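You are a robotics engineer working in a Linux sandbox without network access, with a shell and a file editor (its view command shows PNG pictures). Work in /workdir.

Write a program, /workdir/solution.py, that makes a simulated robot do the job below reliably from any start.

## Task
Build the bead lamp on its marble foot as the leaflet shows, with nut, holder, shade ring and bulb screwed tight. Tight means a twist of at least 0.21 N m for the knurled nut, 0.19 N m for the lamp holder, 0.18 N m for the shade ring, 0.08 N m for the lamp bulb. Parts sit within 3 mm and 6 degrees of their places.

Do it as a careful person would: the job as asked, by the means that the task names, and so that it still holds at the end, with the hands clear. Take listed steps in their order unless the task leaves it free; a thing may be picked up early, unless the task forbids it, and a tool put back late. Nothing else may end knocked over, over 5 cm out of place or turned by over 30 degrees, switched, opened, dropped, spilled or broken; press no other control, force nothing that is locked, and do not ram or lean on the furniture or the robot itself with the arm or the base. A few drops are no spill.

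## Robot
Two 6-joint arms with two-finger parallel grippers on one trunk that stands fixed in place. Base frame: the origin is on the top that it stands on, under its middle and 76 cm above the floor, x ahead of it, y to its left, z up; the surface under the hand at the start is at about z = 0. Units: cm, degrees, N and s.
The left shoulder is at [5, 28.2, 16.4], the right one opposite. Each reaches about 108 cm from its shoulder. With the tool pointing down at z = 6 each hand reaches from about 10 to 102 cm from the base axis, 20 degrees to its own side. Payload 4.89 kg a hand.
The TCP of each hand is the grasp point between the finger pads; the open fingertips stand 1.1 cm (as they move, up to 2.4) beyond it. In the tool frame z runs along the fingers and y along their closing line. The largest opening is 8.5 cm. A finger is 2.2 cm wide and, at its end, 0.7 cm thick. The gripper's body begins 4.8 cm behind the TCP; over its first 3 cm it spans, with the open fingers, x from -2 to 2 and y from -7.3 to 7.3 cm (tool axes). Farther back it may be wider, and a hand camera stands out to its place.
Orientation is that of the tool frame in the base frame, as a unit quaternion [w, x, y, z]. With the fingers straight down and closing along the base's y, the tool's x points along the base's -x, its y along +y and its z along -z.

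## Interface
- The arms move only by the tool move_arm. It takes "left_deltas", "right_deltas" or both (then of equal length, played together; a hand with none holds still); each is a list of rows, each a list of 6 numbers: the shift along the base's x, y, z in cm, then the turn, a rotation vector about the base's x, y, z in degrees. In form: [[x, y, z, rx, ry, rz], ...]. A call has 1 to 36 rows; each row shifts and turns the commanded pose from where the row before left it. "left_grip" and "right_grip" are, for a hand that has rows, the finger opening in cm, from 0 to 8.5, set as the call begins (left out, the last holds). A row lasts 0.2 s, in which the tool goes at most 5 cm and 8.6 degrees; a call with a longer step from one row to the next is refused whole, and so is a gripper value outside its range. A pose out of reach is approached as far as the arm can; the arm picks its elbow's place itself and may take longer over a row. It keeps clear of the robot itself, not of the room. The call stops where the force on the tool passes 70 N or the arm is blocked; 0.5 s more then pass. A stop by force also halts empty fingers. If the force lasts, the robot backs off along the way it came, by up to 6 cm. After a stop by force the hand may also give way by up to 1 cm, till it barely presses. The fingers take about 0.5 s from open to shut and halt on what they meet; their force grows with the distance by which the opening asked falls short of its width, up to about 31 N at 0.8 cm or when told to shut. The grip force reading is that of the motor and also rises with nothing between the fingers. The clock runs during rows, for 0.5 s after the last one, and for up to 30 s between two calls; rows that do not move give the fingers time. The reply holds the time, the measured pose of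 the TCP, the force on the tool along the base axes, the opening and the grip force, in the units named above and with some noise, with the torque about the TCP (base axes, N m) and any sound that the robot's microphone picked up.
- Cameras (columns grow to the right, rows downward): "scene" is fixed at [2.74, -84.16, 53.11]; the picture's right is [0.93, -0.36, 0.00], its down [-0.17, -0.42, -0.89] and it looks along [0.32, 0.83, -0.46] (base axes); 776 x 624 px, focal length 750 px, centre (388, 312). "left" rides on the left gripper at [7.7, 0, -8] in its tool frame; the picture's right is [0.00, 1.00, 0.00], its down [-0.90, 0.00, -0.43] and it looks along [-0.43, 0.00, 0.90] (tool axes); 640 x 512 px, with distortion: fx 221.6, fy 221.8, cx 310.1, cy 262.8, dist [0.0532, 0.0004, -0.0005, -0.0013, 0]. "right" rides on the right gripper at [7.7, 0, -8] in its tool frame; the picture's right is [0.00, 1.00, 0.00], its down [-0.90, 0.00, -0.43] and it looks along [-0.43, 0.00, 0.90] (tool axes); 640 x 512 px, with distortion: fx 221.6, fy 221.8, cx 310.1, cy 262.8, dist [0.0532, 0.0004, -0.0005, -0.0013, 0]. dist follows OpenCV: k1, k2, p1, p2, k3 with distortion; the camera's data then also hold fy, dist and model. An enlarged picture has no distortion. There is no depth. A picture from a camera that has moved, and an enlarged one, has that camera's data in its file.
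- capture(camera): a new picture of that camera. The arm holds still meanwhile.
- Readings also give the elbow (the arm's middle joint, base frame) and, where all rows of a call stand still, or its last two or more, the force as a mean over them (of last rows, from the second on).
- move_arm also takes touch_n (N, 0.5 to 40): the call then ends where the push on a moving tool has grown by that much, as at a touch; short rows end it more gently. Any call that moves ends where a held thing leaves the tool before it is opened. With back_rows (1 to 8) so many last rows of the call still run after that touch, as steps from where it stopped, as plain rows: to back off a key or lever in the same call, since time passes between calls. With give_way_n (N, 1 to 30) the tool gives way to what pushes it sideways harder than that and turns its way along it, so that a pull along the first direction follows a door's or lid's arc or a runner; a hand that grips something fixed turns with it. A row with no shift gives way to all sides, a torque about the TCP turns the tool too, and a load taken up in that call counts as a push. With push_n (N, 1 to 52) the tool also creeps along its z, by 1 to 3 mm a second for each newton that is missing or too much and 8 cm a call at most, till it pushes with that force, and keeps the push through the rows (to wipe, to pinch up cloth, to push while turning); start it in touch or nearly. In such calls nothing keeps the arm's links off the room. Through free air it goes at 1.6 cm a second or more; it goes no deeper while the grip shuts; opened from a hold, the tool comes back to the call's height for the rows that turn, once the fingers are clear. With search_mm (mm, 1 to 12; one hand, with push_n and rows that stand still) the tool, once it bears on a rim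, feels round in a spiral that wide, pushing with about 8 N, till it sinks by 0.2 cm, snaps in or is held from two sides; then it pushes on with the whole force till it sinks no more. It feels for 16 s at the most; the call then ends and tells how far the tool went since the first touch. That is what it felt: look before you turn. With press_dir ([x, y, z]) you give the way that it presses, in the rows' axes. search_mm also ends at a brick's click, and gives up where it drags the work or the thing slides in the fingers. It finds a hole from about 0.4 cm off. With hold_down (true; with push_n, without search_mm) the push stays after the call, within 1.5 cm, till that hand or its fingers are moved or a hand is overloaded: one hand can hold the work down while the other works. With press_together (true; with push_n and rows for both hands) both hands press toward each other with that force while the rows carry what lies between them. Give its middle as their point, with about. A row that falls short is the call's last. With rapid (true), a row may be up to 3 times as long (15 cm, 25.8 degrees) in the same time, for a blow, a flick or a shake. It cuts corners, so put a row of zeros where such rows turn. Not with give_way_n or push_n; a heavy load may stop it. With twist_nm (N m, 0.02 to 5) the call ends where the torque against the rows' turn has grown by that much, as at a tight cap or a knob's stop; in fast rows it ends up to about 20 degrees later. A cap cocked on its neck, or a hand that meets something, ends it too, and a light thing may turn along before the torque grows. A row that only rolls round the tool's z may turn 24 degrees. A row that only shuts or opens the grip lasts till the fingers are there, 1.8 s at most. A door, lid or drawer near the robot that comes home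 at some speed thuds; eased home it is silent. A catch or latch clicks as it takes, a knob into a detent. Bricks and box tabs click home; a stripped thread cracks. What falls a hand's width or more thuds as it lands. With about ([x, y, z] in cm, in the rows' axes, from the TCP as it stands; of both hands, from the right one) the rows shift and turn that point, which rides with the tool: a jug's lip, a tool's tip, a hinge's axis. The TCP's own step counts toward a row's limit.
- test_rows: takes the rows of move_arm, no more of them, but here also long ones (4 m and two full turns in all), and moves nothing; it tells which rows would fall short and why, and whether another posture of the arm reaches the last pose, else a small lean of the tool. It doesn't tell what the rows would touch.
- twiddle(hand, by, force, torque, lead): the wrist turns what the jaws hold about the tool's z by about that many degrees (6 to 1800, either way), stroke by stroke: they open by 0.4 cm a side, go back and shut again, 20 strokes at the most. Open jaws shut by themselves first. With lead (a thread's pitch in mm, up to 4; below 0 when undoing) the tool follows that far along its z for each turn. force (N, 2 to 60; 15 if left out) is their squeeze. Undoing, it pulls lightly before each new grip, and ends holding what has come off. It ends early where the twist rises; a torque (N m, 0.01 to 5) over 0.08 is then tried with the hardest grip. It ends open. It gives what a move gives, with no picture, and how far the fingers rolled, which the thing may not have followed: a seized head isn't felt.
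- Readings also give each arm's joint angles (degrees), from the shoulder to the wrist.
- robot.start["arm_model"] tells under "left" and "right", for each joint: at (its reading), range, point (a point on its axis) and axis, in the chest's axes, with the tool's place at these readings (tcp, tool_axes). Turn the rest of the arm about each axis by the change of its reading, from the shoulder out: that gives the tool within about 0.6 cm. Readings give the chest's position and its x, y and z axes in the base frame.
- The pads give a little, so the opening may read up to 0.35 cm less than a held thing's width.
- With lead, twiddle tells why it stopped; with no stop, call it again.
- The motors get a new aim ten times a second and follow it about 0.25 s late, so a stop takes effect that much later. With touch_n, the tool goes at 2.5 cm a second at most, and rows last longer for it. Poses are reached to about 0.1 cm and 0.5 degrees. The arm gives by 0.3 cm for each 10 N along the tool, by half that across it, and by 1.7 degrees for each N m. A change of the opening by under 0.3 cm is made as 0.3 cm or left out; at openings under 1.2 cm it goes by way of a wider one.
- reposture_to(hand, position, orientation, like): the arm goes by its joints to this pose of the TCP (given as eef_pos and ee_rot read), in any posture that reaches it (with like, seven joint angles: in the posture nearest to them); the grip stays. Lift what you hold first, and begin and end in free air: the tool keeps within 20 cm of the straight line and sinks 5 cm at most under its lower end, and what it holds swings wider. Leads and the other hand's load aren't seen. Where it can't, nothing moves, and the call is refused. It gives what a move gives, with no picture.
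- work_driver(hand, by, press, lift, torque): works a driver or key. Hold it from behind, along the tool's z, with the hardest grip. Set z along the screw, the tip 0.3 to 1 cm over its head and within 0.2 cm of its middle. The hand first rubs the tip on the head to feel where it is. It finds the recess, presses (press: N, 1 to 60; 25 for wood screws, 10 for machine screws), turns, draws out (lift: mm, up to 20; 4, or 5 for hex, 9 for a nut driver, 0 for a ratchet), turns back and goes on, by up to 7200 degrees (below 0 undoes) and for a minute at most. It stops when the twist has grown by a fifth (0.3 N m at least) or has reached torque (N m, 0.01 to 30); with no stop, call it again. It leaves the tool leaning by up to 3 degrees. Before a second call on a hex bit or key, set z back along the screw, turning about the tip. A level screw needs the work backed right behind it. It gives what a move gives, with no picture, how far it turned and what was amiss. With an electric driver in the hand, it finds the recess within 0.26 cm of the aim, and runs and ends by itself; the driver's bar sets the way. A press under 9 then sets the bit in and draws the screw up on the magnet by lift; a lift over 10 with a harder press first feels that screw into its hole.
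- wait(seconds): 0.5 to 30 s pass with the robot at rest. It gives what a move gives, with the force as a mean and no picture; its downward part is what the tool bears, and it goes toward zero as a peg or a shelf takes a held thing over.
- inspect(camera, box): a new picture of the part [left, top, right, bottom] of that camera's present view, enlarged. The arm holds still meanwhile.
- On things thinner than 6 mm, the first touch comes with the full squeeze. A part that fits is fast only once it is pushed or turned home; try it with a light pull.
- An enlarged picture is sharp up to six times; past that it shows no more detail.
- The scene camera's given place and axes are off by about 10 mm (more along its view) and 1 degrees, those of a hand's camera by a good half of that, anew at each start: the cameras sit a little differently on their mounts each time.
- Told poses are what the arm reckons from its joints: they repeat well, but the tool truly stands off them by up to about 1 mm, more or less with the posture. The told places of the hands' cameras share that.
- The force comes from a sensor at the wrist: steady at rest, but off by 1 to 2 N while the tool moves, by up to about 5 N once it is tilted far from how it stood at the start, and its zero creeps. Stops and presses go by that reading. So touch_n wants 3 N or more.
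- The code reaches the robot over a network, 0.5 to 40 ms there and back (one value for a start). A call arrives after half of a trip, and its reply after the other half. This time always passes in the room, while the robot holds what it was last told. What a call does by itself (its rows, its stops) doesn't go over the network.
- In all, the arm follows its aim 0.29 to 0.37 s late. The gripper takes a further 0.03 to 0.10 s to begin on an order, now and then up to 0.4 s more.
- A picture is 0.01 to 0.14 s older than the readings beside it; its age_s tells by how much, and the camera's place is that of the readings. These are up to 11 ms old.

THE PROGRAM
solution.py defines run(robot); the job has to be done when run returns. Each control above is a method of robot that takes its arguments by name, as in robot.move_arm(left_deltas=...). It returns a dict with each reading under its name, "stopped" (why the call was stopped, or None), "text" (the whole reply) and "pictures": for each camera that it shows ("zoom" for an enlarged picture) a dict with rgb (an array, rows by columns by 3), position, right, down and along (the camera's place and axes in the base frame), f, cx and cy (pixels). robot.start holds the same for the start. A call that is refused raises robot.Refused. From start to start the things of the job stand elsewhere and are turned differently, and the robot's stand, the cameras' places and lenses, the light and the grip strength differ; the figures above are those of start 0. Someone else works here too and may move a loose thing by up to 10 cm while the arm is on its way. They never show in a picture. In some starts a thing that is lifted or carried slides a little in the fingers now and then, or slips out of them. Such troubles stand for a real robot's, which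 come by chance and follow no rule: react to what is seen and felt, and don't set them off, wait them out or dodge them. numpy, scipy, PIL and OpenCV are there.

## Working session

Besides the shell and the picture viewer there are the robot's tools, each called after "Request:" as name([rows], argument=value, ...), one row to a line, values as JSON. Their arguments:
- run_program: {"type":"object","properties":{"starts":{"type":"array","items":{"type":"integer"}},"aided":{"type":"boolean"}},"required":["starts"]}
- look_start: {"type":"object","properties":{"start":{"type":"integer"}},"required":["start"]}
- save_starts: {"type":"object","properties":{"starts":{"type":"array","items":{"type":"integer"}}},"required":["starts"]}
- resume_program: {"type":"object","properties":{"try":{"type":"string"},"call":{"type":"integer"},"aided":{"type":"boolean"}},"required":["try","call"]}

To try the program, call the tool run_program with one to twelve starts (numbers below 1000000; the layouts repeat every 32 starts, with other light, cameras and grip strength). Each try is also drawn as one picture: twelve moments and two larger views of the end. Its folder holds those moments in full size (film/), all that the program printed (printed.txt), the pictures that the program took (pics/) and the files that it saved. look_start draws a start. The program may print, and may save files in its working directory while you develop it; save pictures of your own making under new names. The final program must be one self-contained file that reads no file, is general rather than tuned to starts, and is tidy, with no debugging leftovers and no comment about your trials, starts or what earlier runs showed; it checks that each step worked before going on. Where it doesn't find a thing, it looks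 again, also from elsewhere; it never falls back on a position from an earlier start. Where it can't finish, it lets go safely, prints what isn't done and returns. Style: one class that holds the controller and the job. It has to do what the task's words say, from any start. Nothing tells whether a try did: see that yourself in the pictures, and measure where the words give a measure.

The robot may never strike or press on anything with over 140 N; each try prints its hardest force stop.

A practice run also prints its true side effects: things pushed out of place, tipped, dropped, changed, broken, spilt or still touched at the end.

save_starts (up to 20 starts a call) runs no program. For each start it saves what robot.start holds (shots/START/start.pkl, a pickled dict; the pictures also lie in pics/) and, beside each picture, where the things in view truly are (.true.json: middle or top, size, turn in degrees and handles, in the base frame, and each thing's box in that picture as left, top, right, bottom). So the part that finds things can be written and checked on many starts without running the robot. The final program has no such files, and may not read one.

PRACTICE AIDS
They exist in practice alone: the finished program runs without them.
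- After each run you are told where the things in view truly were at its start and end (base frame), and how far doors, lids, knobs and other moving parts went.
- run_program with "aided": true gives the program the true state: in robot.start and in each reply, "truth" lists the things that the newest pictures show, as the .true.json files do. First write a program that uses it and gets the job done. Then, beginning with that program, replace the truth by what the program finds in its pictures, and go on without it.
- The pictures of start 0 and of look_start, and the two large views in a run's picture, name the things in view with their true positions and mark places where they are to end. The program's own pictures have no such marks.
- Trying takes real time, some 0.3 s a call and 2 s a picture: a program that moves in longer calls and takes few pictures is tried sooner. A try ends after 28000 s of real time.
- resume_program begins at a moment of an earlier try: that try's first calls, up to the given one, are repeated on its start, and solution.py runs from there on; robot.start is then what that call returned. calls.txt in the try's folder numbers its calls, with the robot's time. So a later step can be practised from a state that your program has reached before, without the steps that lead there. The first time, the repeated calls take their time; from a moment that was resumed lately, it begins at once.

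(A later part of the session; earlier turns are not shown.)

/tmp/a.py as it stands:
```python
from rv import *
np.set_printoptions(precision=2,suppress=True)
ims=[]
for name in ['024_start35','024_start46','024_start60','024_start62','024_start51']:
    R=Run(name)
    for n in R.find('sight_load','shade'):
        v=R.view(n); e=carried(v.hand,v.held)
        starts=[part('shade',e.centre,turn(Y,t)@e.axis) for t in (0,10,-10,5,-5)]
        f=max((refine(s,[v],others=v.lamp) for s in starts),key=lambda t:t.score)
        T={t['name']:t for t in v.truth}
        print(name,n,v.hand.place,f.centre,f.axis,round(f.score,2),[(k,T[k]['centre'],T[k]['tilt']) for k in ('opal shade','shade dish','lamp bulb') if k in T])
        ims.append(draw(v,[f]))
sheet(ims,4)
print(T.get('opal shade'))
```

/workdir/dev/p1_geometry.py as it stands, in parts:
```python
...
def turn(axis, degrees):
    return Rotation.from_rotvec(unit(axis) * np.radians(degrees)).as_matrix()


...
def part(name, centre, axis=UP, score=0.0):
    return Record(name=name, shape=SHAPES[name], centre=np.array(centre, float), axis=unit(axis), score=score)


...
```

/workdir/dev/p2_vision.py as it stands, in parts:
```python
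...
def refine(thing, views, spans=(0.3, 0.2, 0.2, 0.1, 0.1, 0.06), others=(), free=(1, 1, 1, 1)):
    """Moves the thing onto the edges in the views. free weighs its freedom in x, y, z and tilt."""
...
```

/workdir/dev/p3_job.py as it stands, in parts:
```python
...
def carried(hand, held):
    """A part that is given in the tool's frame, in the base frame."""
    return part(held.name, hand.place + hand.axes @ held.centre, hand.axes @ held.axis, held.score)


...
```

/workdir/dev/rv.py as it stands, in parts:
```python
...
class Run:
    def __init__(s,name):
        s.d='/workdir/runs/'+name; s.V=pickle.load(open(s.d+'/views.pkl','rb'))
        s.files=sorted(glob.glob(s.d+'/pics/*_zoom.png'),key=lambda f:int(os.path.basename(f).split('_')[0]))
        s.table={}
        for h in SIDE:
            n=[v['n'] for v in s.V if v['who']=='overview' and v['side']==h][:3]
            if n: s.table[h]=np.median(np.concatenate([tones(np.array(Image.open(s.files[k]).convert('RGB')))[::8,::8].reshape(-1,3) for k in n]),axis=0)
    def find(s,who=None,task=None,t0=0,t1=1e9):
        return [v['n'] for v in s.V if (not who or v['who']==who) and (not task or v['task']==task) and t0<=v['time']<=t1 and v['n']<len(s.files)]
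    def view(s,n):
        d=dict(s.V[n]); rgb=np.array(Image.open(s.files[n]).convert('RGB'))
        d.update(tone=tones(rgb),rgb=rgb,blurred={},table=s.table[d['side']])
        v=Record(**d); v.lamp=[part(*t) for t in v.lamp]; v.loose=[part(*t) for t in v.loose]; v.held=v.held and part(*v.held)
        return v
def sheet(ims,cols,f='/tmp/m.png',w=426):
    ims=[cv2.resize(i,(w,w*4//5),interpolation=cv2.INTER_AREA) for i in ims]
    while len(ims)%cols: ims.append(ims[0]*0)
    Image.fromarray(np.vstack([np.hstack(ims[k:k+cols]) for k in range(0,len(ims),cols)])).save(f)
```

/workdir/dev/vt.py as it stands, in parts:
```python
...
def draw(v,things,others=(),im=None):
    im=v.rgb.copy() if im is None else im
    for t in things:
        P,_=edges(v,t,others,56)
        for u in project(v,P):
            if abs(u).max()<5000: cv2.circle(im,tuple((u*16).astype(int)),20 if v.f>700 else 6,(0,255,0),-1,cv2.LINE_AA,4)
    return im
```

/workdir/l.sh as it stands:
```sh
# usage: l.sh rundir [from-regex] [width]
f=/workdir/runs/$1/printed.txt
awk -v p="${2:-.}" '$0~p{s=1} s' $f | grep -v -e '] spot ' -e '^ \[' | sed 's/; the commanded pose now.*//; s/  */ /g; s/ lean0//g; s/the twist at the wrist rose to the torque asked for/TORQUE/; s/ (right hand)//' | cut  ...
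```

View /tmp/m.png

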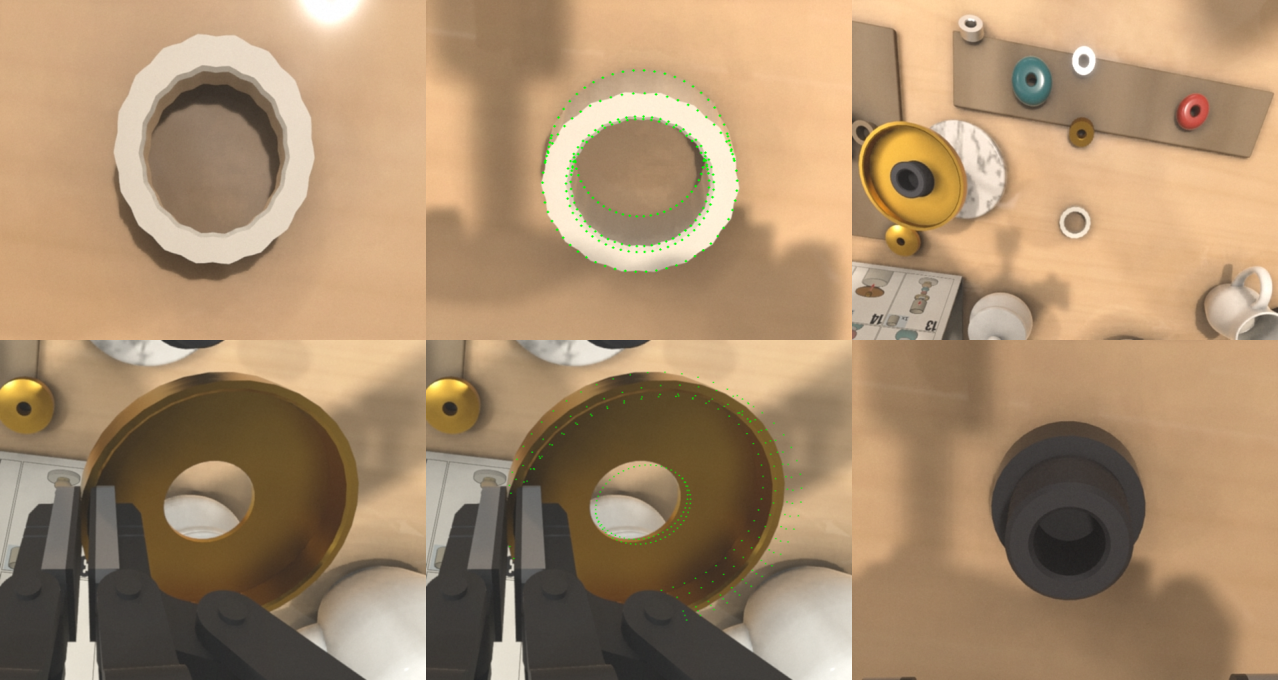

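```bash
cd /workdir/dev; cp /tmp/a.py a_.py; python a_.py
```

```text
024_start35 107 [41.15 -9.23 24.93] [41.13 -9.2  23.02] [0. 0. 1.] 0.62 [('opal shade', [41.1, -9.2, 23.0], 0), ('shade dish', [33.9, -9.3, 14.3], 0), ('lamp bulb', [33.9, -9.2, 16.6], 0)]
024_start35 109 [33.91 -9.26 20.35] [33.77 -9.18 18.48] [ 0.11 -0.    0.99] 0.71 [('opal shade', [33.8, -9.2, 18.4], 6), ('shade dish', [33.9, -9.3, 14.3], 0), ('lamp bulb', [33.9, -9.3, 16.6], 0)]
024_start46 114 [ 38.37 -12.35  24.8 ] [ 38.43 -12.3   22.79] [ 0.01 -0.    1.  ] 0.51 [('opal shade', [38.4, -12.3, 22.8], 0), ('shade dish', [31.2, -12.4, 14.3], 0), ('lamp bulb', [31.1, -12.4, 16.6], 0)]
024_start46 116 [ 31.11 -12.43  20.18] [ 30.8  -12.37  18.38] [0.25 0.01 0.97] 0.69 [('opal shade', [30.8, -12.4, 18.4], 14), ('shade dish', [31.1, -12.4, 14.3], 0), ('lamp bulb', [31.1, -12.4, 16.6], 0)]
024_start46 119 [ 38.4  -12.43  24.93] [ 38.39 -12.35  22.88] [ 0.02 -0.    1.  ] 0.52 [('opal shade', [38.3, -12.4, 22.9], 0), ('shade dish', [31.1, -12.4, 14.3], 0), ('lamp bulb', [31.1, -12.4, 16.6], 0)]
024_start46 121 [ 31.19 -12.41  20.32] [ 31.08 -12.37  18.35] [ 0.13 -0.    0.99] 0.66 [('opal shade', [31.1, -12.4, 18.4], 7), ('shade dish', [31.1, -12.4, 14.3], 0), ('lamp bulb', [31.1, -12.4, 16.6], 0)]
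024_start60 105 [40.66  1.93 24.72] [40.62  1.91 22.89] [ 0.   -0.01  1.  ] 0.65 [('opal shade', [40.6, 1.9, 22.8], 0), ('shade dish', [33.4, 1.8, 14.3], 0), ('lamp bulb', [33.4, 1.8, 16.6], 0)]
024_start60 107 [33.46  1.82 20.21] [33.29  1.81 18.43] [ 0.17 -0.01  0.99] 0.73 [('opal shade', [33.3, 1.8, 18.4], 9), ('shade dish', [33.4, 1.8, 14.3], 0), ('lamp bulb', [33.3, 1.8, 16.6], 0)]
024_start62 104 [41.76 -2.21 24.74] [41.72 -2.2  22.74] [ 0. -0.  1.] 0.6 [('opal shade', [41.8, -2.2, 22.8], 0), ('shade dish', [34.7, -2.2, 14.3], 0), ('lamp bulb', [34.7, -2.1, 16.6], 0)]
024_start62 106 [34.63 -2.22 20.2 ] [34.39 -2.24 18.26] [0.24 0.01 0.97] 0.61 [('opal shade', [34.5, -2.2, 18.4], 15), ('shade dish', [34.9, -2.2, 14.3], 0), ('lamp bulb', [34.8, -2.2, 16.6], 0)]
024_start51 114 [39.25 -0.66 24.99] [39.13 -0.69 22.91] [-0.03 -0.    1.  ] 0.28 [('opal shade', [39.2, -0.7, 20.4], 0), ('shade dish', [32.0, -0.6, 14.3], 0), ('lamp bulb', [32.0, -0.7, 16.6], 0)]
{'name': 'opal shade', 'centre': [39.2, -0.7, 20.4], 'size': [7.5, 7.5, 7.4], 'yaw': -80.0, 'tilt': 0, 'foot_top_z': [16.6, 24.1]}
```

View /tmp/m.png

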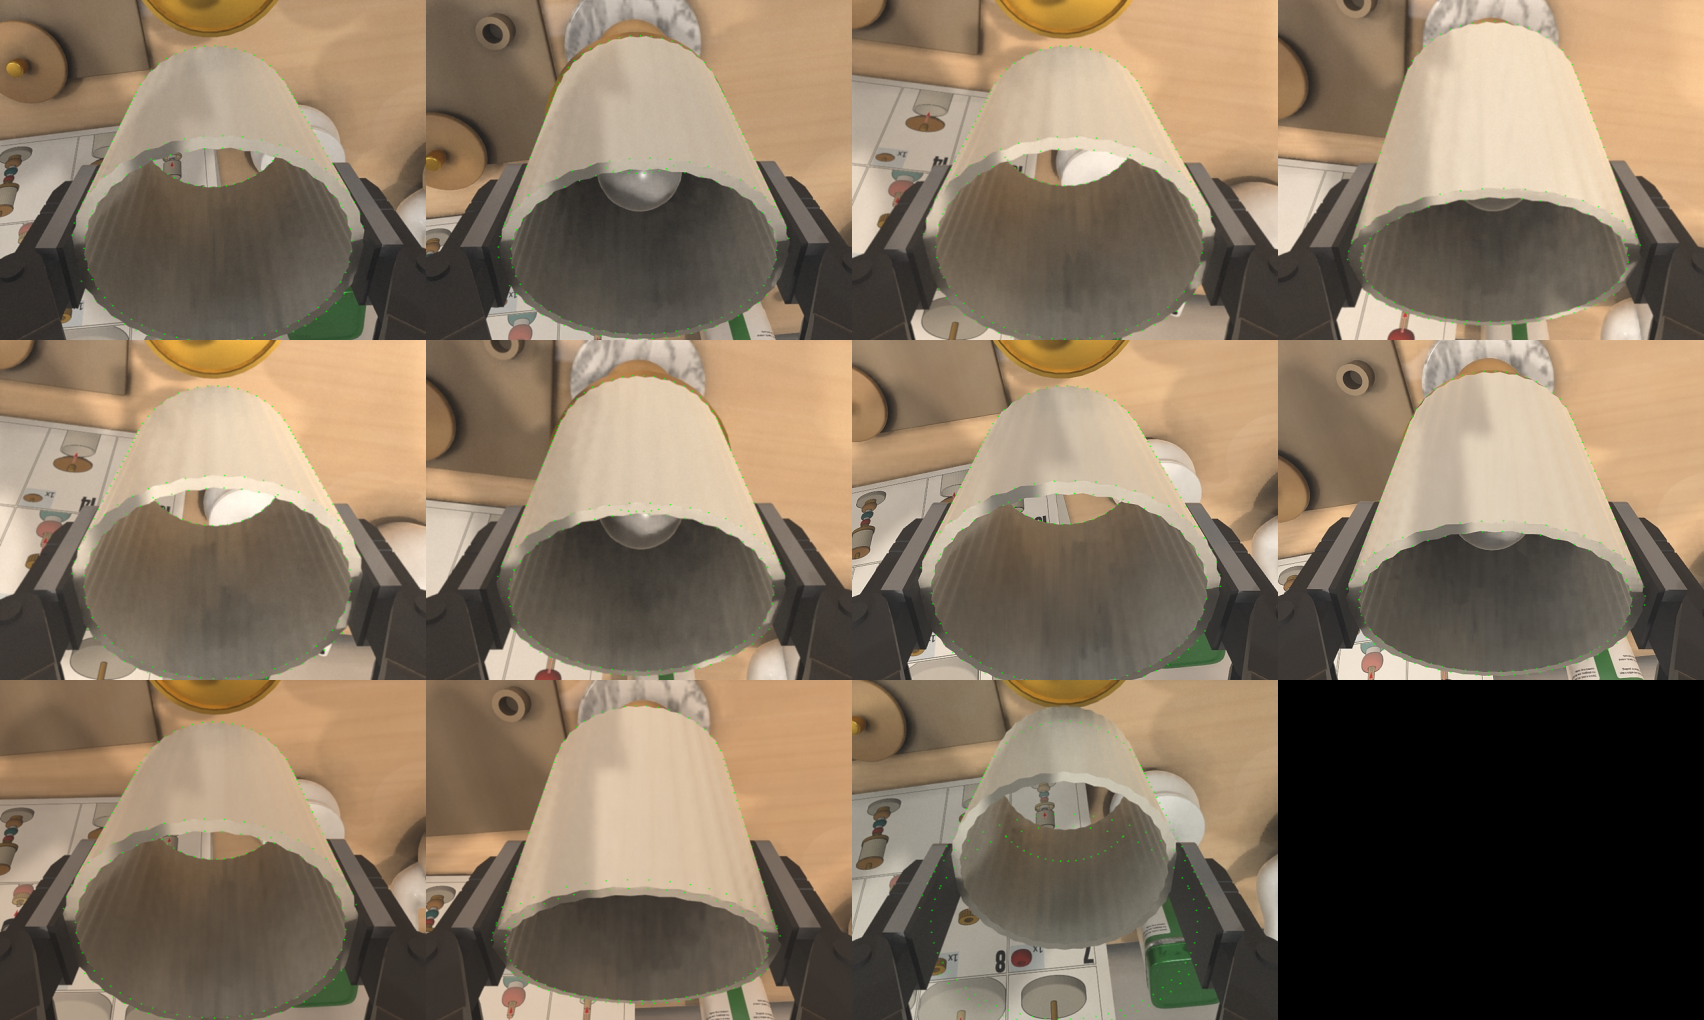

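```bash
cd /workdir; grep -h -A3 -E "slip_on \[(shade|lid)|enter \[(shade|lid)|caught" runs/02[23]*/printed.txt | grep -E "slip_on|enter|Setback|caught" | cut -c1-150; echo == 44; bash l.sh 024_start44 'teal bead: done' 210 | head -40; echo == 57;  bash l.sh 024_start57 'ring: done' 210 | head -24
```

```text
== 44
teal bead: done
[269|462] examine [<spacer [26.28 11.63 0.91] t11.6 s0.62>, <[26.29 11.62 3.31] yaw-45>] -> [<spacer [26.19 11.45 0.89] t20.4 s0.71>, <v>] TRUE d[-0.01 -0.05 -0.01] t22
[280|473] close_on [<spacer [26.19 11.45 0.89] t20.4 s0.71>, <[26.22 11.45 3.31] yaw-0>] -> True right o2.27 <spacer [0.02 0. 2.43] t20.1 s0.71>
[287|484] act move_arm right [35.09, 11.02, 3.31] F [-0.1, -0.4, 0.7] Mz 0.0 o 2.27 stopped in row 12: touch
[293|490] set_down [] -> None 
[298|497] examine [<spacer [35.07 11.02 0.45] t0.0 s1.00>, <[35.07 11.02 2.54] yaw-0>] -> [<spacer [34.92 10.95 0.45] t0.0 s0.73>, <v>] TRUE d[ 0.02 -0.05 -0.05] t0
[306|506] close_on [<spacer [34.92 10.95 0.45] t0.0 s0.73>, <[34.92 10.95 2.54] yaw30>] -> True right o2.35 <spacer [0.07 0. 2.03] t0.2 s0.73>
[311|514] sight_load [] -> <spacer [ 0.02 -0.13 2.03] t0.2 s0.68> TRUE d[ 0.08 -0.16 0.01] t0
[311|516] sight_guide [spacer] -> True [32.04 -3.06] TRUE d[ 0.04 -0.06 0. ] t0
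[323|537] slip_on [spacer] -> True 8.66
[330|546] in_place [spacer] -> True <spacer [32.02 -2.97 9.07] t0.7 s0.73> TRUE d[ 0.02 -0.07 -0.03] t0
spacer: done
[336|553] examine [<red bead [24.6 19.77 1.69] t0.7 s0.63>, <[24.6 19.77 3.28] yaw15>] -> [<red bead [24.66 19.67 1.65] t0.0 s0.65>, <v>] TRUE d[ 0.06 -0.03 -0.05] t0
[344|562] close_on [<red bead [24.66 19.67 1.65] t0.0 s0.65>, <[24.66 19.67 3.23] yaw15>] -> True right o3.4 <red bead [0.05 0. 1.62] t0.3 s0.65>
[350|572] sight_load [] -> <red bead [-0.03 -0.18 1.62] t0.3 s0.57> TRUE d[ 0.24 -0.18 -0.18] t6
[350|574] sight_guide [red bead] -> True [32.01 -3.03] TRUE d[ 0.01 -0.13 -0.05] t0
[356|582] act move_arm right [32.04, -2.81, 15.44] F [0.8, -0.9, 1.0] Mz 0.01 o 3.35 stopped in row 10: touch
[356|582] slip_on [red bead] -> False 12.97
[361|592] sight_load [] -> <red bead [-0.01 -0.19 1.62] t0.3 s0.57> TRUE d[ 0.17 -0.25 -0.13] t6
[361|593] sight_guide [red bead] -> True [32.02 -3.04] TRUE d[ 0.02 -0.14 -0.05] t0
[366|602] act move_arm right [32.03, -2.83, 15.41] F [0.5, -0.8, 0.7] Mz 0.0 o 3.35 stopped in row 11: touch
[366|602] slip_on [red bead] -> False 12.94
[373|613] act move_arm right [32.15, -2.87, 15.37] F [0.6, -1.0, 0.7] Mz 0.0 o 3.35 stopped in row 11: touch
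[373|613] slip_on [red bead] -> False 12.90
[380|625] act move_arm right [32.08, -2.73, 15.45] F [0.9, -0.8, 1.2] Mz -0.01 o 3.35 stopped in row 9: touch
[380|625] slip_on [red bead] -> False 12.98
[386|635] act move_arm right [31.96, -2.7, 15.46] F [0.5, -0.5, 0.4] Mz -0.01 o 3.35 stopped in row 9: touch
[386|635] slip_on [red bead] -> False 12.99
[395|650] act move_arm right [31.92, -2.83, 15.44] F [1.0, -0.5, 0.6] Mz 0.0 o 3.35 stopped in row 10: touch
[395|650] slip_on [red bead] -> False 12.97
[403|664] act move_arm right [32.04, -2.99, 15.27] F [1.2, -1.2, -0.1] Mz 0.01 o 3.35 stopped in row 11: touch
[403|664] slip_on [red bead] -> False 12.80
[409|676] act move_arm right [32.12, -2.99, 15.26] F [0.8, -0.7, 0.5] Mz -0.01 o 3.35 stopped in row 11: touch
[409|676] slip_on [red bead] -> False 12.79
Setback: the red bead would not go on
[418|689] sight_load [] -> <red bead [-0.03 -0.22 1.62] t0.3 s0.56> TRUE d[ 0.17 -0.19 -0.16] t6
[418|691] sight_guide [red bead] -> True [32.03 -3.04] TRUE d[ 0.03 -0.14 -0.05] t0
[424|700] act move_arm right [31.98, -2.84, 15.42] F [0.5, -0.3, 0.6] Mz 0.0 o 3.35 stopped in row 10: touch
[424|700] slip_on [red bead] -> False 12.95
[429|709] sight_load [] -> <red bead [-0.03 -0.19 1.62] t0.3 s0.54> TRUE d[ 0.24 -0.2 -0.15] t6
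== 57
ring: done
Setback: there is no clear way for the hand
Setback: there is no clear way for the hand
Setback: there is no clear way for the hand
Setback: there is no clear way for the hand
Setback: there is no clear way for the hand
Setback: there is no clear way for the hand
Stopped: there is no clear way for the hand. Not done: bulb, shade, lid.
cpu 63.797375786 
```

```bash
cd /workdir; echo == 40; bash l.sh 024_start40 'oak bead: done' 210 | head -30;  for s in 35 44 46 51 57 60 62; do echo "== $s"; grep -E "Setback|not where|left the tool|thud|done$|-> False" runs/024_start$s/printed.txt | sed 's/  */ /g' | cut -c1-130 | awk '/done$/{printf "%s; ",$0;next}{print}' | head -30; done
```

```text
== 40
oak bead: done
[241|432] examine [<spacer [14.87 14.71 0.65] t15.7 s0.77>, <[14.89 14.72 3.31] yaw30>] -> [<spacer [15.07 14.79 0.45] t0.0 s0.75>, <v>] TRUE d[ 0.07 -0.01 -0.05] t0
[248|440] act move_arm right [15.08, 14.81, 3.0] F [-0.8, -1.0, 2.1] Mz -0.02 o 4.0 stopped in row 5: touch
[248|440] close_on [<spacer [15.07 14.79 0.45] t0.0 s0.75>, <[15.07 14.79 2.54] yaw-15>] -> False right o4.0 None
[255|456] examine [<spacer [15.07 14.79 0.45] t0.0 s0.75>, <[15.07 14.79 2.54] yaw-0>] -> [<spacer [15.06 14.76 0.45] t0.0 s0.77>, <v>] TRUE d[ 0.06 -0.04 -0.05] t0
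[261|463] act move_arm right [15.11, 14.77, 3.02] F [-1.1, -0.4, 2.3] Mz -0.01 o 4.0 stopped in row 5: touch
[261|463] close_on [<spacer [15.06 14.76 0.45] t0.0 s0.77>, <[15.06 14.76 2.54] yaw-15>] -> False right o4.0 None
[269|479] examine [<spacer [15.06 14.76 0.45] t0.0 s0.77>, <[15.06 14.76 2.54] yaw-0>] -> [<spacer [15.05 14.75 0.45] t0.0 s0.78>, <v>] TRUE d[ 0.05 -0.05 -0.05] t0
[275|487] act move_arm right [15.09, 14.8, 3.02] F [-0.5, -0.3, 1.1] Mz -0.02 o 4.0 stopped in row 5: touch
[275|487] close_on [<spacer [15.05 14.75 0.45] t0.0 s0.78>, <[15.05 14.75 2.54] yaw-15>] -> False right o4.0 None
[282|503] examine [<spacer [15.05 14.75 0.45] t0.0 s0.78>, <[15.05 14.75 2.54] yaw-0>] -> [<spacer [15.05 14.76 0.45] t0.0 s0.78>, <v>] TRUE d[ 0.05 -0.04 -0.05] t0
[288|511] act move_arm right [15.05, 14.82, 3.01] F [-1.3, -1.4, 1.9] Mz -0.03 o 4.0 stopped in row 5: touch
[288|511] close_on [<spacer [15.05 14.76 0.45] t0.0 s0.78>, <[15.05 14.76 2.54] yaw-15>] -> False right o4.0 None
Setback: the spacer could not be picked up
[304|538] examine [<spacer [15.05 14.76 0.45] t0.0 s0.78>, <[15.05 14.76 2.54] yaw-0>] -> [<spacer [15.05 14.75 0.45] t0.0 s0.78>, <v>] TRUE d[ 0.05 -0.05 -0.05] t0
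[310|546] act move_arm right [15.08, 14.77, 3.02] F [-0.8, -0.9, 2.2] Mz -0.01 o 4.0 stopped in row 5: touch
[310|546] close_on [<spacer [15.05 14.75 0.45] t0.0 s0.78>, <[15.05 14.75 2.54] yaw-15>] -> False right o4.0 None
[318|561] examine [<spacer [15.05 14.75 0.45] t0.0 s0.78>, <[15.05 14.75 2.54] yaw-0>] -> [<spacer [15.04 14.74 0.45] t0.0 s0.79>, <v>] TRUE d[ 0.04 -0.06 -0.05] t0
[323|569] act move_arm right [15.1, 14.81, 3.01] F [-0.7, -1.0, 2.2] Mz 0.0 o 4.0 stopped in row 5: touch
[323|569] close_on [<spacer [15.04 14.74 0.45] t0.0 s0.79>, <[15.04 14.74 2.54] yaw-15>] -> False right o4.0 None
[331|585] examine [<spacer [15.04 14.74 0.45] t0.0 s0.79>, <[15.04 14.74 2.54] yaw-0>] -> [<spacer [15.05 14.77 0.45] t0.0 s0.74>, <v>] TRUE d[ 0.05 -0.03 -0.05] t0
[337|592] act move_arm right [15.09, 14.79, 3.0] F [-1.0, -1.1, 2.0] Mz -0.02 o 4.0 stopped in row 5: touch
[337|592] close_on [<spacer [15.05 14.77 0.45] t0.0 s0.74>, <[15.05 14.77 2.54] yaw-15>] -> False right o4.0 None
[344|607] examine [<spacer [15.05 14.77 0.45] t0.0 s0.74>, <[15.05 14.77 2.54] yaw-0>] -> [<spacer [15.04 14.74 0.45] t0.0 s0.79>, <v>] TRUE d[ 0.04 -0.06 -0.05] t0
[350|614] act move_arm right [15.03, 14.74, 3.01] F [-0.8, -1.2, 2.2] Mz -0.01 o 4.0 stopped in row 5: touch
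[350|614] close_on [<spacer [15.04 14.74 0.45] t0.0 s0.79>, <[15.04 14.74 2.54] yaw-15>] -> False right o4.0 None
Setback: the spacer could not be picked up
[366|638] examine [<spacer [15.04 14.74 0.45] t0.0 s0.79>, <[15.04 14.74 2.54] yaw-0>] -> [<spacer [15.06 14.76 0.45] t0.0 s0.78>, <v>] TRUE d[ 0.06 -0.04 -0.05] t0
[372|645] act move_arm right [15.07, 14.81, 3.02] F [-1.0, -1.0, 2.3] Mz 0.0 o 4.0 stopped in row 5: touch
[372|645] close_on [<spacer [15.06 14.76 0.45] t0.0 s0.78>, <[15.06 14.76 2.54] yaw-15>] -> False right o4.0 None
== 35
collar: done; oak bead: done; spacer: done; teal bead: done; spacer: done; red bead: done; nut: done; holder: done; dish: done; ring: done; bulb: done; Setback: the shade has caught on the rim
Setback: there is no clear way for the hand
Setback: there is no clear way for the hand
Setback: there is no clear way for the hand
Setback: there is no clear way for the hand
Setback: there is no clear way for the hand
== 44
collar: done; oak bead: done; spacer: done; teal bead: done; spacer: done; [356|582] slip_on [red bead] -> False 12.97
[366|602] slip_on [red bead] -> False 12.94
[373|613] slip_on [red bead] -> False 12.90
[380|625] slip_on [red bead] -> False 12.98
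[386|635] slip_on [red bead] -> False 12.99
[395|650] slip_on [red bead] -> False 12.97
[403|664] slip_on [red bead] -> False 12.80
[409|676] slip_on [red bead] -> False 12.79
Setback: the red bead would not go on
[424|700] slip_on [red bead] -> False 12.95
[435|720] slip_on [red bead] -> False 12.97
[443|734] slip_on [red bead] -> False 12.83
[450|745] slip_on [red bead] -> False 12.97
[457|758] slip_on [red bead] -> False 12.98
[464|769] slip_on [red bead] -> False 12.98
[470|779] slip_on [red bead] -> False 12.95
[477|791] slip_on [red bead] -> False 12.77
Setback: the red bead would not go on
[491|816] slip_on [red bead] -> False 12.96
[502|835] slip_on [red bead] -> False 12.93
[509|846] slip_on [red bead] -> False 12.95
[515|857] slip_on [red bead] -> False 12.96
[522|867] slip_on [red bead] -> False 12.98
[532|884] act move_arm right [31.8, -2.83, 15.15] F [1.6, -0.7, -0.1] Mz 0.0 o 4.91 heard: thud
[539|895] in_place [red bead] -> False <red bead [31.78 -2.54 10.28] t8.5 s0.05> TRUE d[8.38 4.36 9.38] t0
Setback: the red bead is not in its place
[550|909] in_place [red bead] -> False <red bead [31.99 -3.09 10.24] t5.2 s0.06> TRUE d[8.59 3.81 9.34] t0
Setback: there is no clear way for the hand
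Setback: there is no clear way for the hand
Setback: there is no clear way for the hand
== 46
collar: done; [197|398] slip_on [oak bead] -> False 12.88
oak bead: done; spacer: done; teal bead: done; spacer: done; red bead: done; nut: done; holder: done; dish: done; ring: done; bulb: done; Setback: the shade has caught on the rim
Setback: the shade has caught on the rim
Setback: there is no clear way for the hand
Setback: there is no clear way for the hand
Setback: there is no clear way for the hand
Setback: there is no clear way for the hand
== 51
collar: done; oak bead: done; spacer: done; [244|437] close_on [<teal bead [20.76 5.48 1.9 ] t0.0 s0.60>, <[20.76 5.48 3.12] yaw-15 lean0>] -> False right o6.04 None
The teal bead is not where it was.
teal bead: done; [321|546] slip_on [spacer] -> False 12.95
spacer: done; red bead: done; Setback: the nut does not come tight
Setback: the nut does not come tight
nut: done; holder: done; dish: done; ring: done; bulb: done; [2816|10252] act move_arm right [32.11, -0.75, 21.15] F [0.0, 0.4, -0.2] Mz 0.04 o 6.96 stopped in row 3 (right hand): the held th
Setback: stopped in row 3 (right hand): the held thing left the tool; the commanded pose is now the measured one
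[2827|10272] in_place [shade] -> False <shade [32.85 -0.39 17.54] t0.7 s0.09> TRUE d[-8.45 3.71 13.74] t90
The shade is not where it was.
Setback: the shade is not to be seen
Setback: the shade is not to be seen
Setback: the shade is not to be seen
Setback: the shade is not to be seen
Setback: the shade is not to be seen
== 57
collar: done; oak bead: done; spacer: done; teal bead: done; spacer: done; red bead: done; [400|633] close_on [<nut [29. 27.6 0.98] t22.1 s0.68>, <[29.06 27.59 3.33] yaw30 lean0>] -> False right o0.0 None
[414|649] close_on [<nut [30.74 25.59 0.5 ] t0.0 s0.67>, <[30.74 25.59 2.65] yaw75 lean0>] -> False right o4.55 None
Setback: there is no clear way for the hand
nut: done; holder: done; dish: done; ring: done; Setback: there is no clear way for the hand
Setback: there is no clear way for the hand
Setback: there is no clear way for the hand
Setback: there is no clear way for the hand
Setback: there is no clear way for the hand
Setback: there is no clear way for the hand
== 60
collar: done; oak bead: done; spacer: done; teal bead: done; spacer: done; red bead: done; Setback: the nut does not come tight
nut: done; holder: done; dish: done; ring: done; [1676|5187] start_thread [bulb] -> False 15.23
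bulb: done; Setback: the shade has caught on the rim
Setback: there is no clear way for the hand
Setback: there is no clear way for the hand
Setback: there is no clear way for the hand
Setback: there is no clear way for the hand
Setback: there is no clear way for the hand
== 62
collar: done; oak bead: done; spacer: done; teal bead: done; spacer: done; red bead: done; nut: done; holder: done; dish: done; ring: done; bulb: done; Setback: the shade has caught on the rim
Setback: there is no clear way for the hand
Setback: there is no clear way for the hand
Setback: there is no clear way for the hand
Setback: there is no clear way for the hand
Setback: there is no clear way for the hand
```

```bash
cd /workdir; bash l.sh 024_start51 'red bead: done' 260 | head -42; echo; bash l.sh 024_start57 'red bead: done' 200 | head -14
```

```text
red bead: done
[391|653] examine [<nut [20.17 28.88 1.17] t13.9 s0.69>, <[20.2 28.86 3.45] yaw-30>] -> [<nut [20.27 28.76 1.3 ] t0.0 s0.74>, <v>] TRUE d[-0.03 -0.04 0. ] t0
[398|660] close_on [<nut [20.27 28.76 1.3 ] t0.0 s0.74>, <[20.27 28.76 3.45] yaw-30>] -> True right o2.88 <nut [-0.01 0. 2.18] t0.1 s0.74>
[404|670] sight_load [] -> <nut [0.07 0. 2.18] t0.1 s0.76> TRUE d[-0. -0.1 0.05] t0
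[404|671] sight_guide [nut] -> True [32.14 -0.76] TRUE d[-0.06 0.04 0.05] t0
[412|689] act move_arm left [33.52, 4.67, 3.78] F [-5.3, 1.3, 28.2] Mz -0.1 o 0.0 
[414|700] sight_load [] -> <nut [ 0.07 -0.01 2.18] t0.1 s0.73> TRUE d[-0.02 -0.08 0.02] t0
[414|702] sight_guide [nut] -> True [32.14 -0.71] TRUE d[-0.06 0.09 0.05] t0
[418|720] lifting_force [] -> 0.00 
[421|739] act move_arm right [32.17, -0.63, 14.78] F [0.5, 0.0, 1.1] Mz 0.0 o 2.76 stopped in row 15: touch
[427|769] act move_arm right [32.11, -0.84, 14.66] F [0.0, -2.6, 4.0] Mz 0.04 o 2.76 
[429|781] lifting_force [] -> -6.10 
[430|785] start_thread [nut] -> True 11.99
[494|1097] act twiddle right [32.12, -0.74, 13.68] F [-0.1, 0.2, -0.1] Mz 0.0 o 4.16 fingers rolled: 900.0 strokes: 6
[555|1369] act twiddle right [32.13, -0.73, 13.81] F [0.5, 0.5, -0.7] Mz 0.02 o 4.2 fingers rolled: 900.0 strokes: 6
[581|1472] act twiddle right [32.12, -0.7, 13.88] F [0.2, 0.0, -0.2] Mz 0.01 o 4.2 fingers rolled: 151.0 strokes: 3 stopped: TORQUE
-0.01 -0.02 0.06 0.08 0.13 0.13 0.17 0.11 0.11 0.06 0.01 -0.05 0.15 0.15 0.16 0.14 nut: bears a twist of 0.15 N m
[688|1884] act twiddle right [32.1, -0.73, 14.01] F [0.5, 0.1, -0.5] Mz 0.0 o 4.32 fingers rolled: 49.0 strokes: 2 stopped: TORQUE
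0.01 0.18 0.21 0.20 0.18 0.19 0.17 0.13 0.09 0.04 -0.01 0.19 0.19 0.18 0.20 0.16 nut: bears a twist of 0.15 N m
[798|2288] act twiddle right [32.17, -0.7, 14.06] F [0.5, 0.0, -0.1] Mz 0.01 o 4.32 fingers rolled: 20.0 strokes: 2 stopped: TORQUE
0.02 0.22 0.25 0.18 0.21 0.19 0.14 -0.01 0.00 -0.10 0.16 0.19 0.22 0.23 0.17 0.12 nut: bears a twist of 0.11 N m
[900|2665] act twiddle right [32.11, -0.73, 13.95] F [0.5, -0.2, -1.0] Mz 0.01 o 4.44 fingers rolled: 19.0 strokes: 2 stopped: TORQUE
0.01 0.08 0.23 0.23 0.22 0.21 0.17 0.09 0.04 -0.06 0.13 0.16 0.23 0.23 0.22 0.18 nut: bears a twist of 0.17 N m
[1048|3197] act twiddle right [32.15, -0.65, 14.14] F [0.2, -0.2, -1.1] Mz 0.0 o 4.4 fingers rolled: 592.0 strokes: 7
Setback: the nut does not come tight
[1068|3239] act move_arm left [33.61, 4.7, 3.79] F [-6.1, 1.7, 30.9] Mz -0.03 o 0.0 
[1107|3374] act twiddle right [32.08, -0.72, 14.1] F [0.3, -0.3, -0.9] Mz 0.0 o 4.24 fingers rolled: 199.0 strokes: 4 stopped: TORQUE
0.00 0.09 0.21 0.23 0.21 0.13 0.14 0.07 -0.08 -0.07 0.17 0.19 0.23 0.24 0.19 0.11 nut: bears a twist of 0.11 N m
[1208|3736] act twiddle right [32.13, -0.79, 13.94] F [0.1, -0.4, -0.6] Mz 0.0 o 4.32 fingers rolled: 16.0 strokes: 2 stopped: TORQUE
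0.01 0.25 0.26 0.24 0.24 0.23 0.16 0.12 0.05 -0.01 0.01 0.24 0.26 0.23 0.20 0.17 nut: bears a twist of 0.16 N m
[1316|4121] act twiddle right [32.11, -0.66, 14.05] F [0.7, -0.4, -0.2] Mz 0.0 o 4.32 fingers rolled: 20.0 strokes: 2 stopped: TORQUE
0.00 0.22 0.25 0.22 0.21 0.16 0.01 0.06 -0.02 -0.01 0.22 0.26 0.25 0.22 0.20 0.09 nut: bears a twist of 0.09 N m
[1415|4506] act twiddle right [32.13, -0.75, 13.89] F [0.8, 0.2, -1.0] Mz 0.02 o 4.4 fingers rolled: 17.0 strokes: 2 stopped: TORQUE
0.02 0.26 0.26 0.23 0.25 0.19 0.12 0.09 0.05 -0.07 0.06 0.11 0.26 0.26 0.20 0.19 nut: bears a twist of 0.17 N m
[1568|5089] act twiddle right [31.97, -0.71, 14.13] F [0.2, 0.4, -0.2] Mz 0.0 o 4.32 fingers rolled: 403.0 strokes: 8 stopped: TORQUE
0.00 0.26 0.27 0.25 0.25 0.22 0.18 0.12 0.06 0.00 -0.01 0.24 0.26 0.26 0.26 0.22 nut: bears a twist of 0.21 N m
[1666|5437] act twiddle right [32.15, -0.76, 14.01] F [0.6, 0.0, -0.6] Mz 0.01 o 4.32 fingers rolled: 49.0 strokes: 2 stopped: TORQUE
0.00 0.25 0.26 0.24 0.24 0.23 0.20 0.14 0.10 0.03 -0.06 0.17 0.21 0.26 0.25 0.20 nut: bears a twist of 0.20 N m
[1773|5822] act twiddle right [32.01, -0.75, 14.02] F [1.2, -0.7, -0.1] Mz 0.01 o 4.32 fingers rolled: 20.0 strokes: 2 stopped: TORQUE
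0.00 0.23 0.21 0.26 0.17 0.16 0.08 0.05 -0.02 -0.07 0.09 0.14 0.27 0.26 0.21 0.17 nut: bears a twist of 0.17 N m
Setback: the nut does not come tight
[1877|6189] act move_arm left [33.63, 4.75, 3.77] F [-6.3, 1.6, 30.1] Mz -0.08 o 0.0 

red bead: done
[391|624] examine [<nut [29.21 27.61 1.08] t10.6 s0.51>, <[29.21 27.58 3.32] yaw90>] -> [<nut [29. 27.6 0.98] t22.1 s0.68>, <v>] TRUE d[-0.1 0. -0.02] t23
[400|633] close_on [<nut [29. 27.6 0.98] t22.1 s0.68>, <[29.06 27.59 3.33] yaw30>] -> False right o0.0 None
[408|643] examine [<nut [29. 27.6 0.98] t22.1 s0.68>, <[29.06 27.59 3.33] yaw30>] -> [<nut [30.74 25.59 0.5 ] t0.0 s0.67>, <v>] TRUE d[-0.06 -0.01 0. ] t0
[414|649] act move_arm right [30.74, 25.59, 2.93] F [-0.2, 0.7, 1.4] Mz 0.03 o 4.55 stopped in row 5: touch
[414|649] close_on [<nut [30.74 25.59 0.5 ] t0.0 s0.67>, <[30.74 25.59 2.65] yaw75>] -> False right o4.55 None
[422|660] examine [<nut [30.74 25.59 0.5 ] t0.0 s0.67>, <[30.74 25.59 2.65] yaw30>] -> [<nut [30.73 25.6 0.5 ] t0.0 s0.62>, <v>] TRUE d[-0.07 -0. 0. ] t0
[429|667] close_on [<nut [30.73 25.6 0.5 ] t0.0 s0.62>, <[30.73 25.6 2.65] yaw30>] -> True right o2.83 <nut [-0.02 0. 2.13] t0.4 s0.62>
Setback: there is no clear way for the hand
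[440|684] sight_load [] -> <nut [-0.05 0.08 2.13] t0.4 s0.75> TRUE d[-0.07 0.03 -0.04] t1
[440|686] sight_guide [nut] -> True [34.48 1.38] TRUE d[-0.02 0.08 0.05] t0
[449|703] act move_arm left [35.94, 6.84, 3.81] F [-5.8, -2.4, 28.9] Mz -0.26 o 0.0 
[451|713] sight_load [] -> <nut [-0.02 0.05 2.13] t0.4 s0.73> TRUE d[-0.04 0.01 -0.03] t0
[451|715] sight_guide [nut] -> True [34.51 1.36] TRUE d[0.01 0.06 0.05] t0
```

```bash
cd /workdir/dev; cat > a_.py <<'E'
from rv import *
np.set_printoptions(precision=2,suppress=True)
ims=[]
R=Run('024_start44')
for n in R.find('sight_load','red bead')[:1]+R.find('sight_load','spacer')[-1:]:
    v=R.view(n); e=carried(v.hand,v.held)
    steady = refine(e, [v], (0.2, 0.15, 0.1, 0.06, 0.06), v.lamp, (1, 1, 0, 0))
    starts=[part(e.name,e.centre+(x,0,z),turn(Y,t)@e.axis) for t in (0,10,-10) for x,z in((0,0),(-.2,.2))]
    fs=[refine(s,[v],others=v.lamp) for s in starts]
    for f in [steady]+fs: print(f.centre,f.axis,round(f.score,2))
    print([t for t in v.truth if t['name']==e.name])
    ims+=[v.rgb,draw(v,[steady]),draw(v,[max(fs,key=lambda t:t.score)])]
R=Run('024_start40')
for n in R.find('examine','spacer')[:2]: ims.append(R.view(n).rgb)
ims.append(R.view(R.find('overview')[-1]).rgb)
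R=Run('024_start57')
for n in R.find('overview')[-3:]: v=R.view(n); ims.append(draw(v,v.loose))
sheet(ims,3)
E
python a_.py
```

```text
[34.24 -3.08 17.42] [-0.   -0.01  1.  ] 0.57
[33.96 -2.99 17.79] [-0.03 -0.1   0.99] 0.51
[33.96 -2.99 17.79] [-0.03 -0.1   0.99] 0.51
[33.96 -2.99 17.79] [-0.03 -0.1   0.99] 0.51
[33.96 -2.99 17.79] [-0.03 -0.1   0.99] 0.51
[33.96 -2.99 17.79] [-0.03 -0.1   0.99] 0.51
[33.96 -2.99 17.79] [-0.03 -0.1   0.99] 0.51
[{'name': 'red bead', 'centre': [34.0, -2.9, 17.6], 'size': [3.5, 3.5, 1.7], 'yaw': 134.0, 'tilt': 6, 'foot_top_z': [16.5, 18.7]}]
[33.48 -3.06 17.01] [ 0. -0.  1.] 0.68
[33.51 -3.07 17.01] [-0.03  0.    1.  ] 0.68
[33.49 -3.06 17.04] [-0.02 -0.    1.  ] 0.68
[33.49 -3.06 17.04] [-0.02 -0.    1.  ] 0.68
[33.48 -3.06 17.05] [-0.02  0.    1.  ] 0.68
[33.52 -3.07 17.01] [-0.03  0.    1.  ] 0.68
[33.5  -3.06 17.03] [-0.03 -0.    1.  ] 0.68
[]
```

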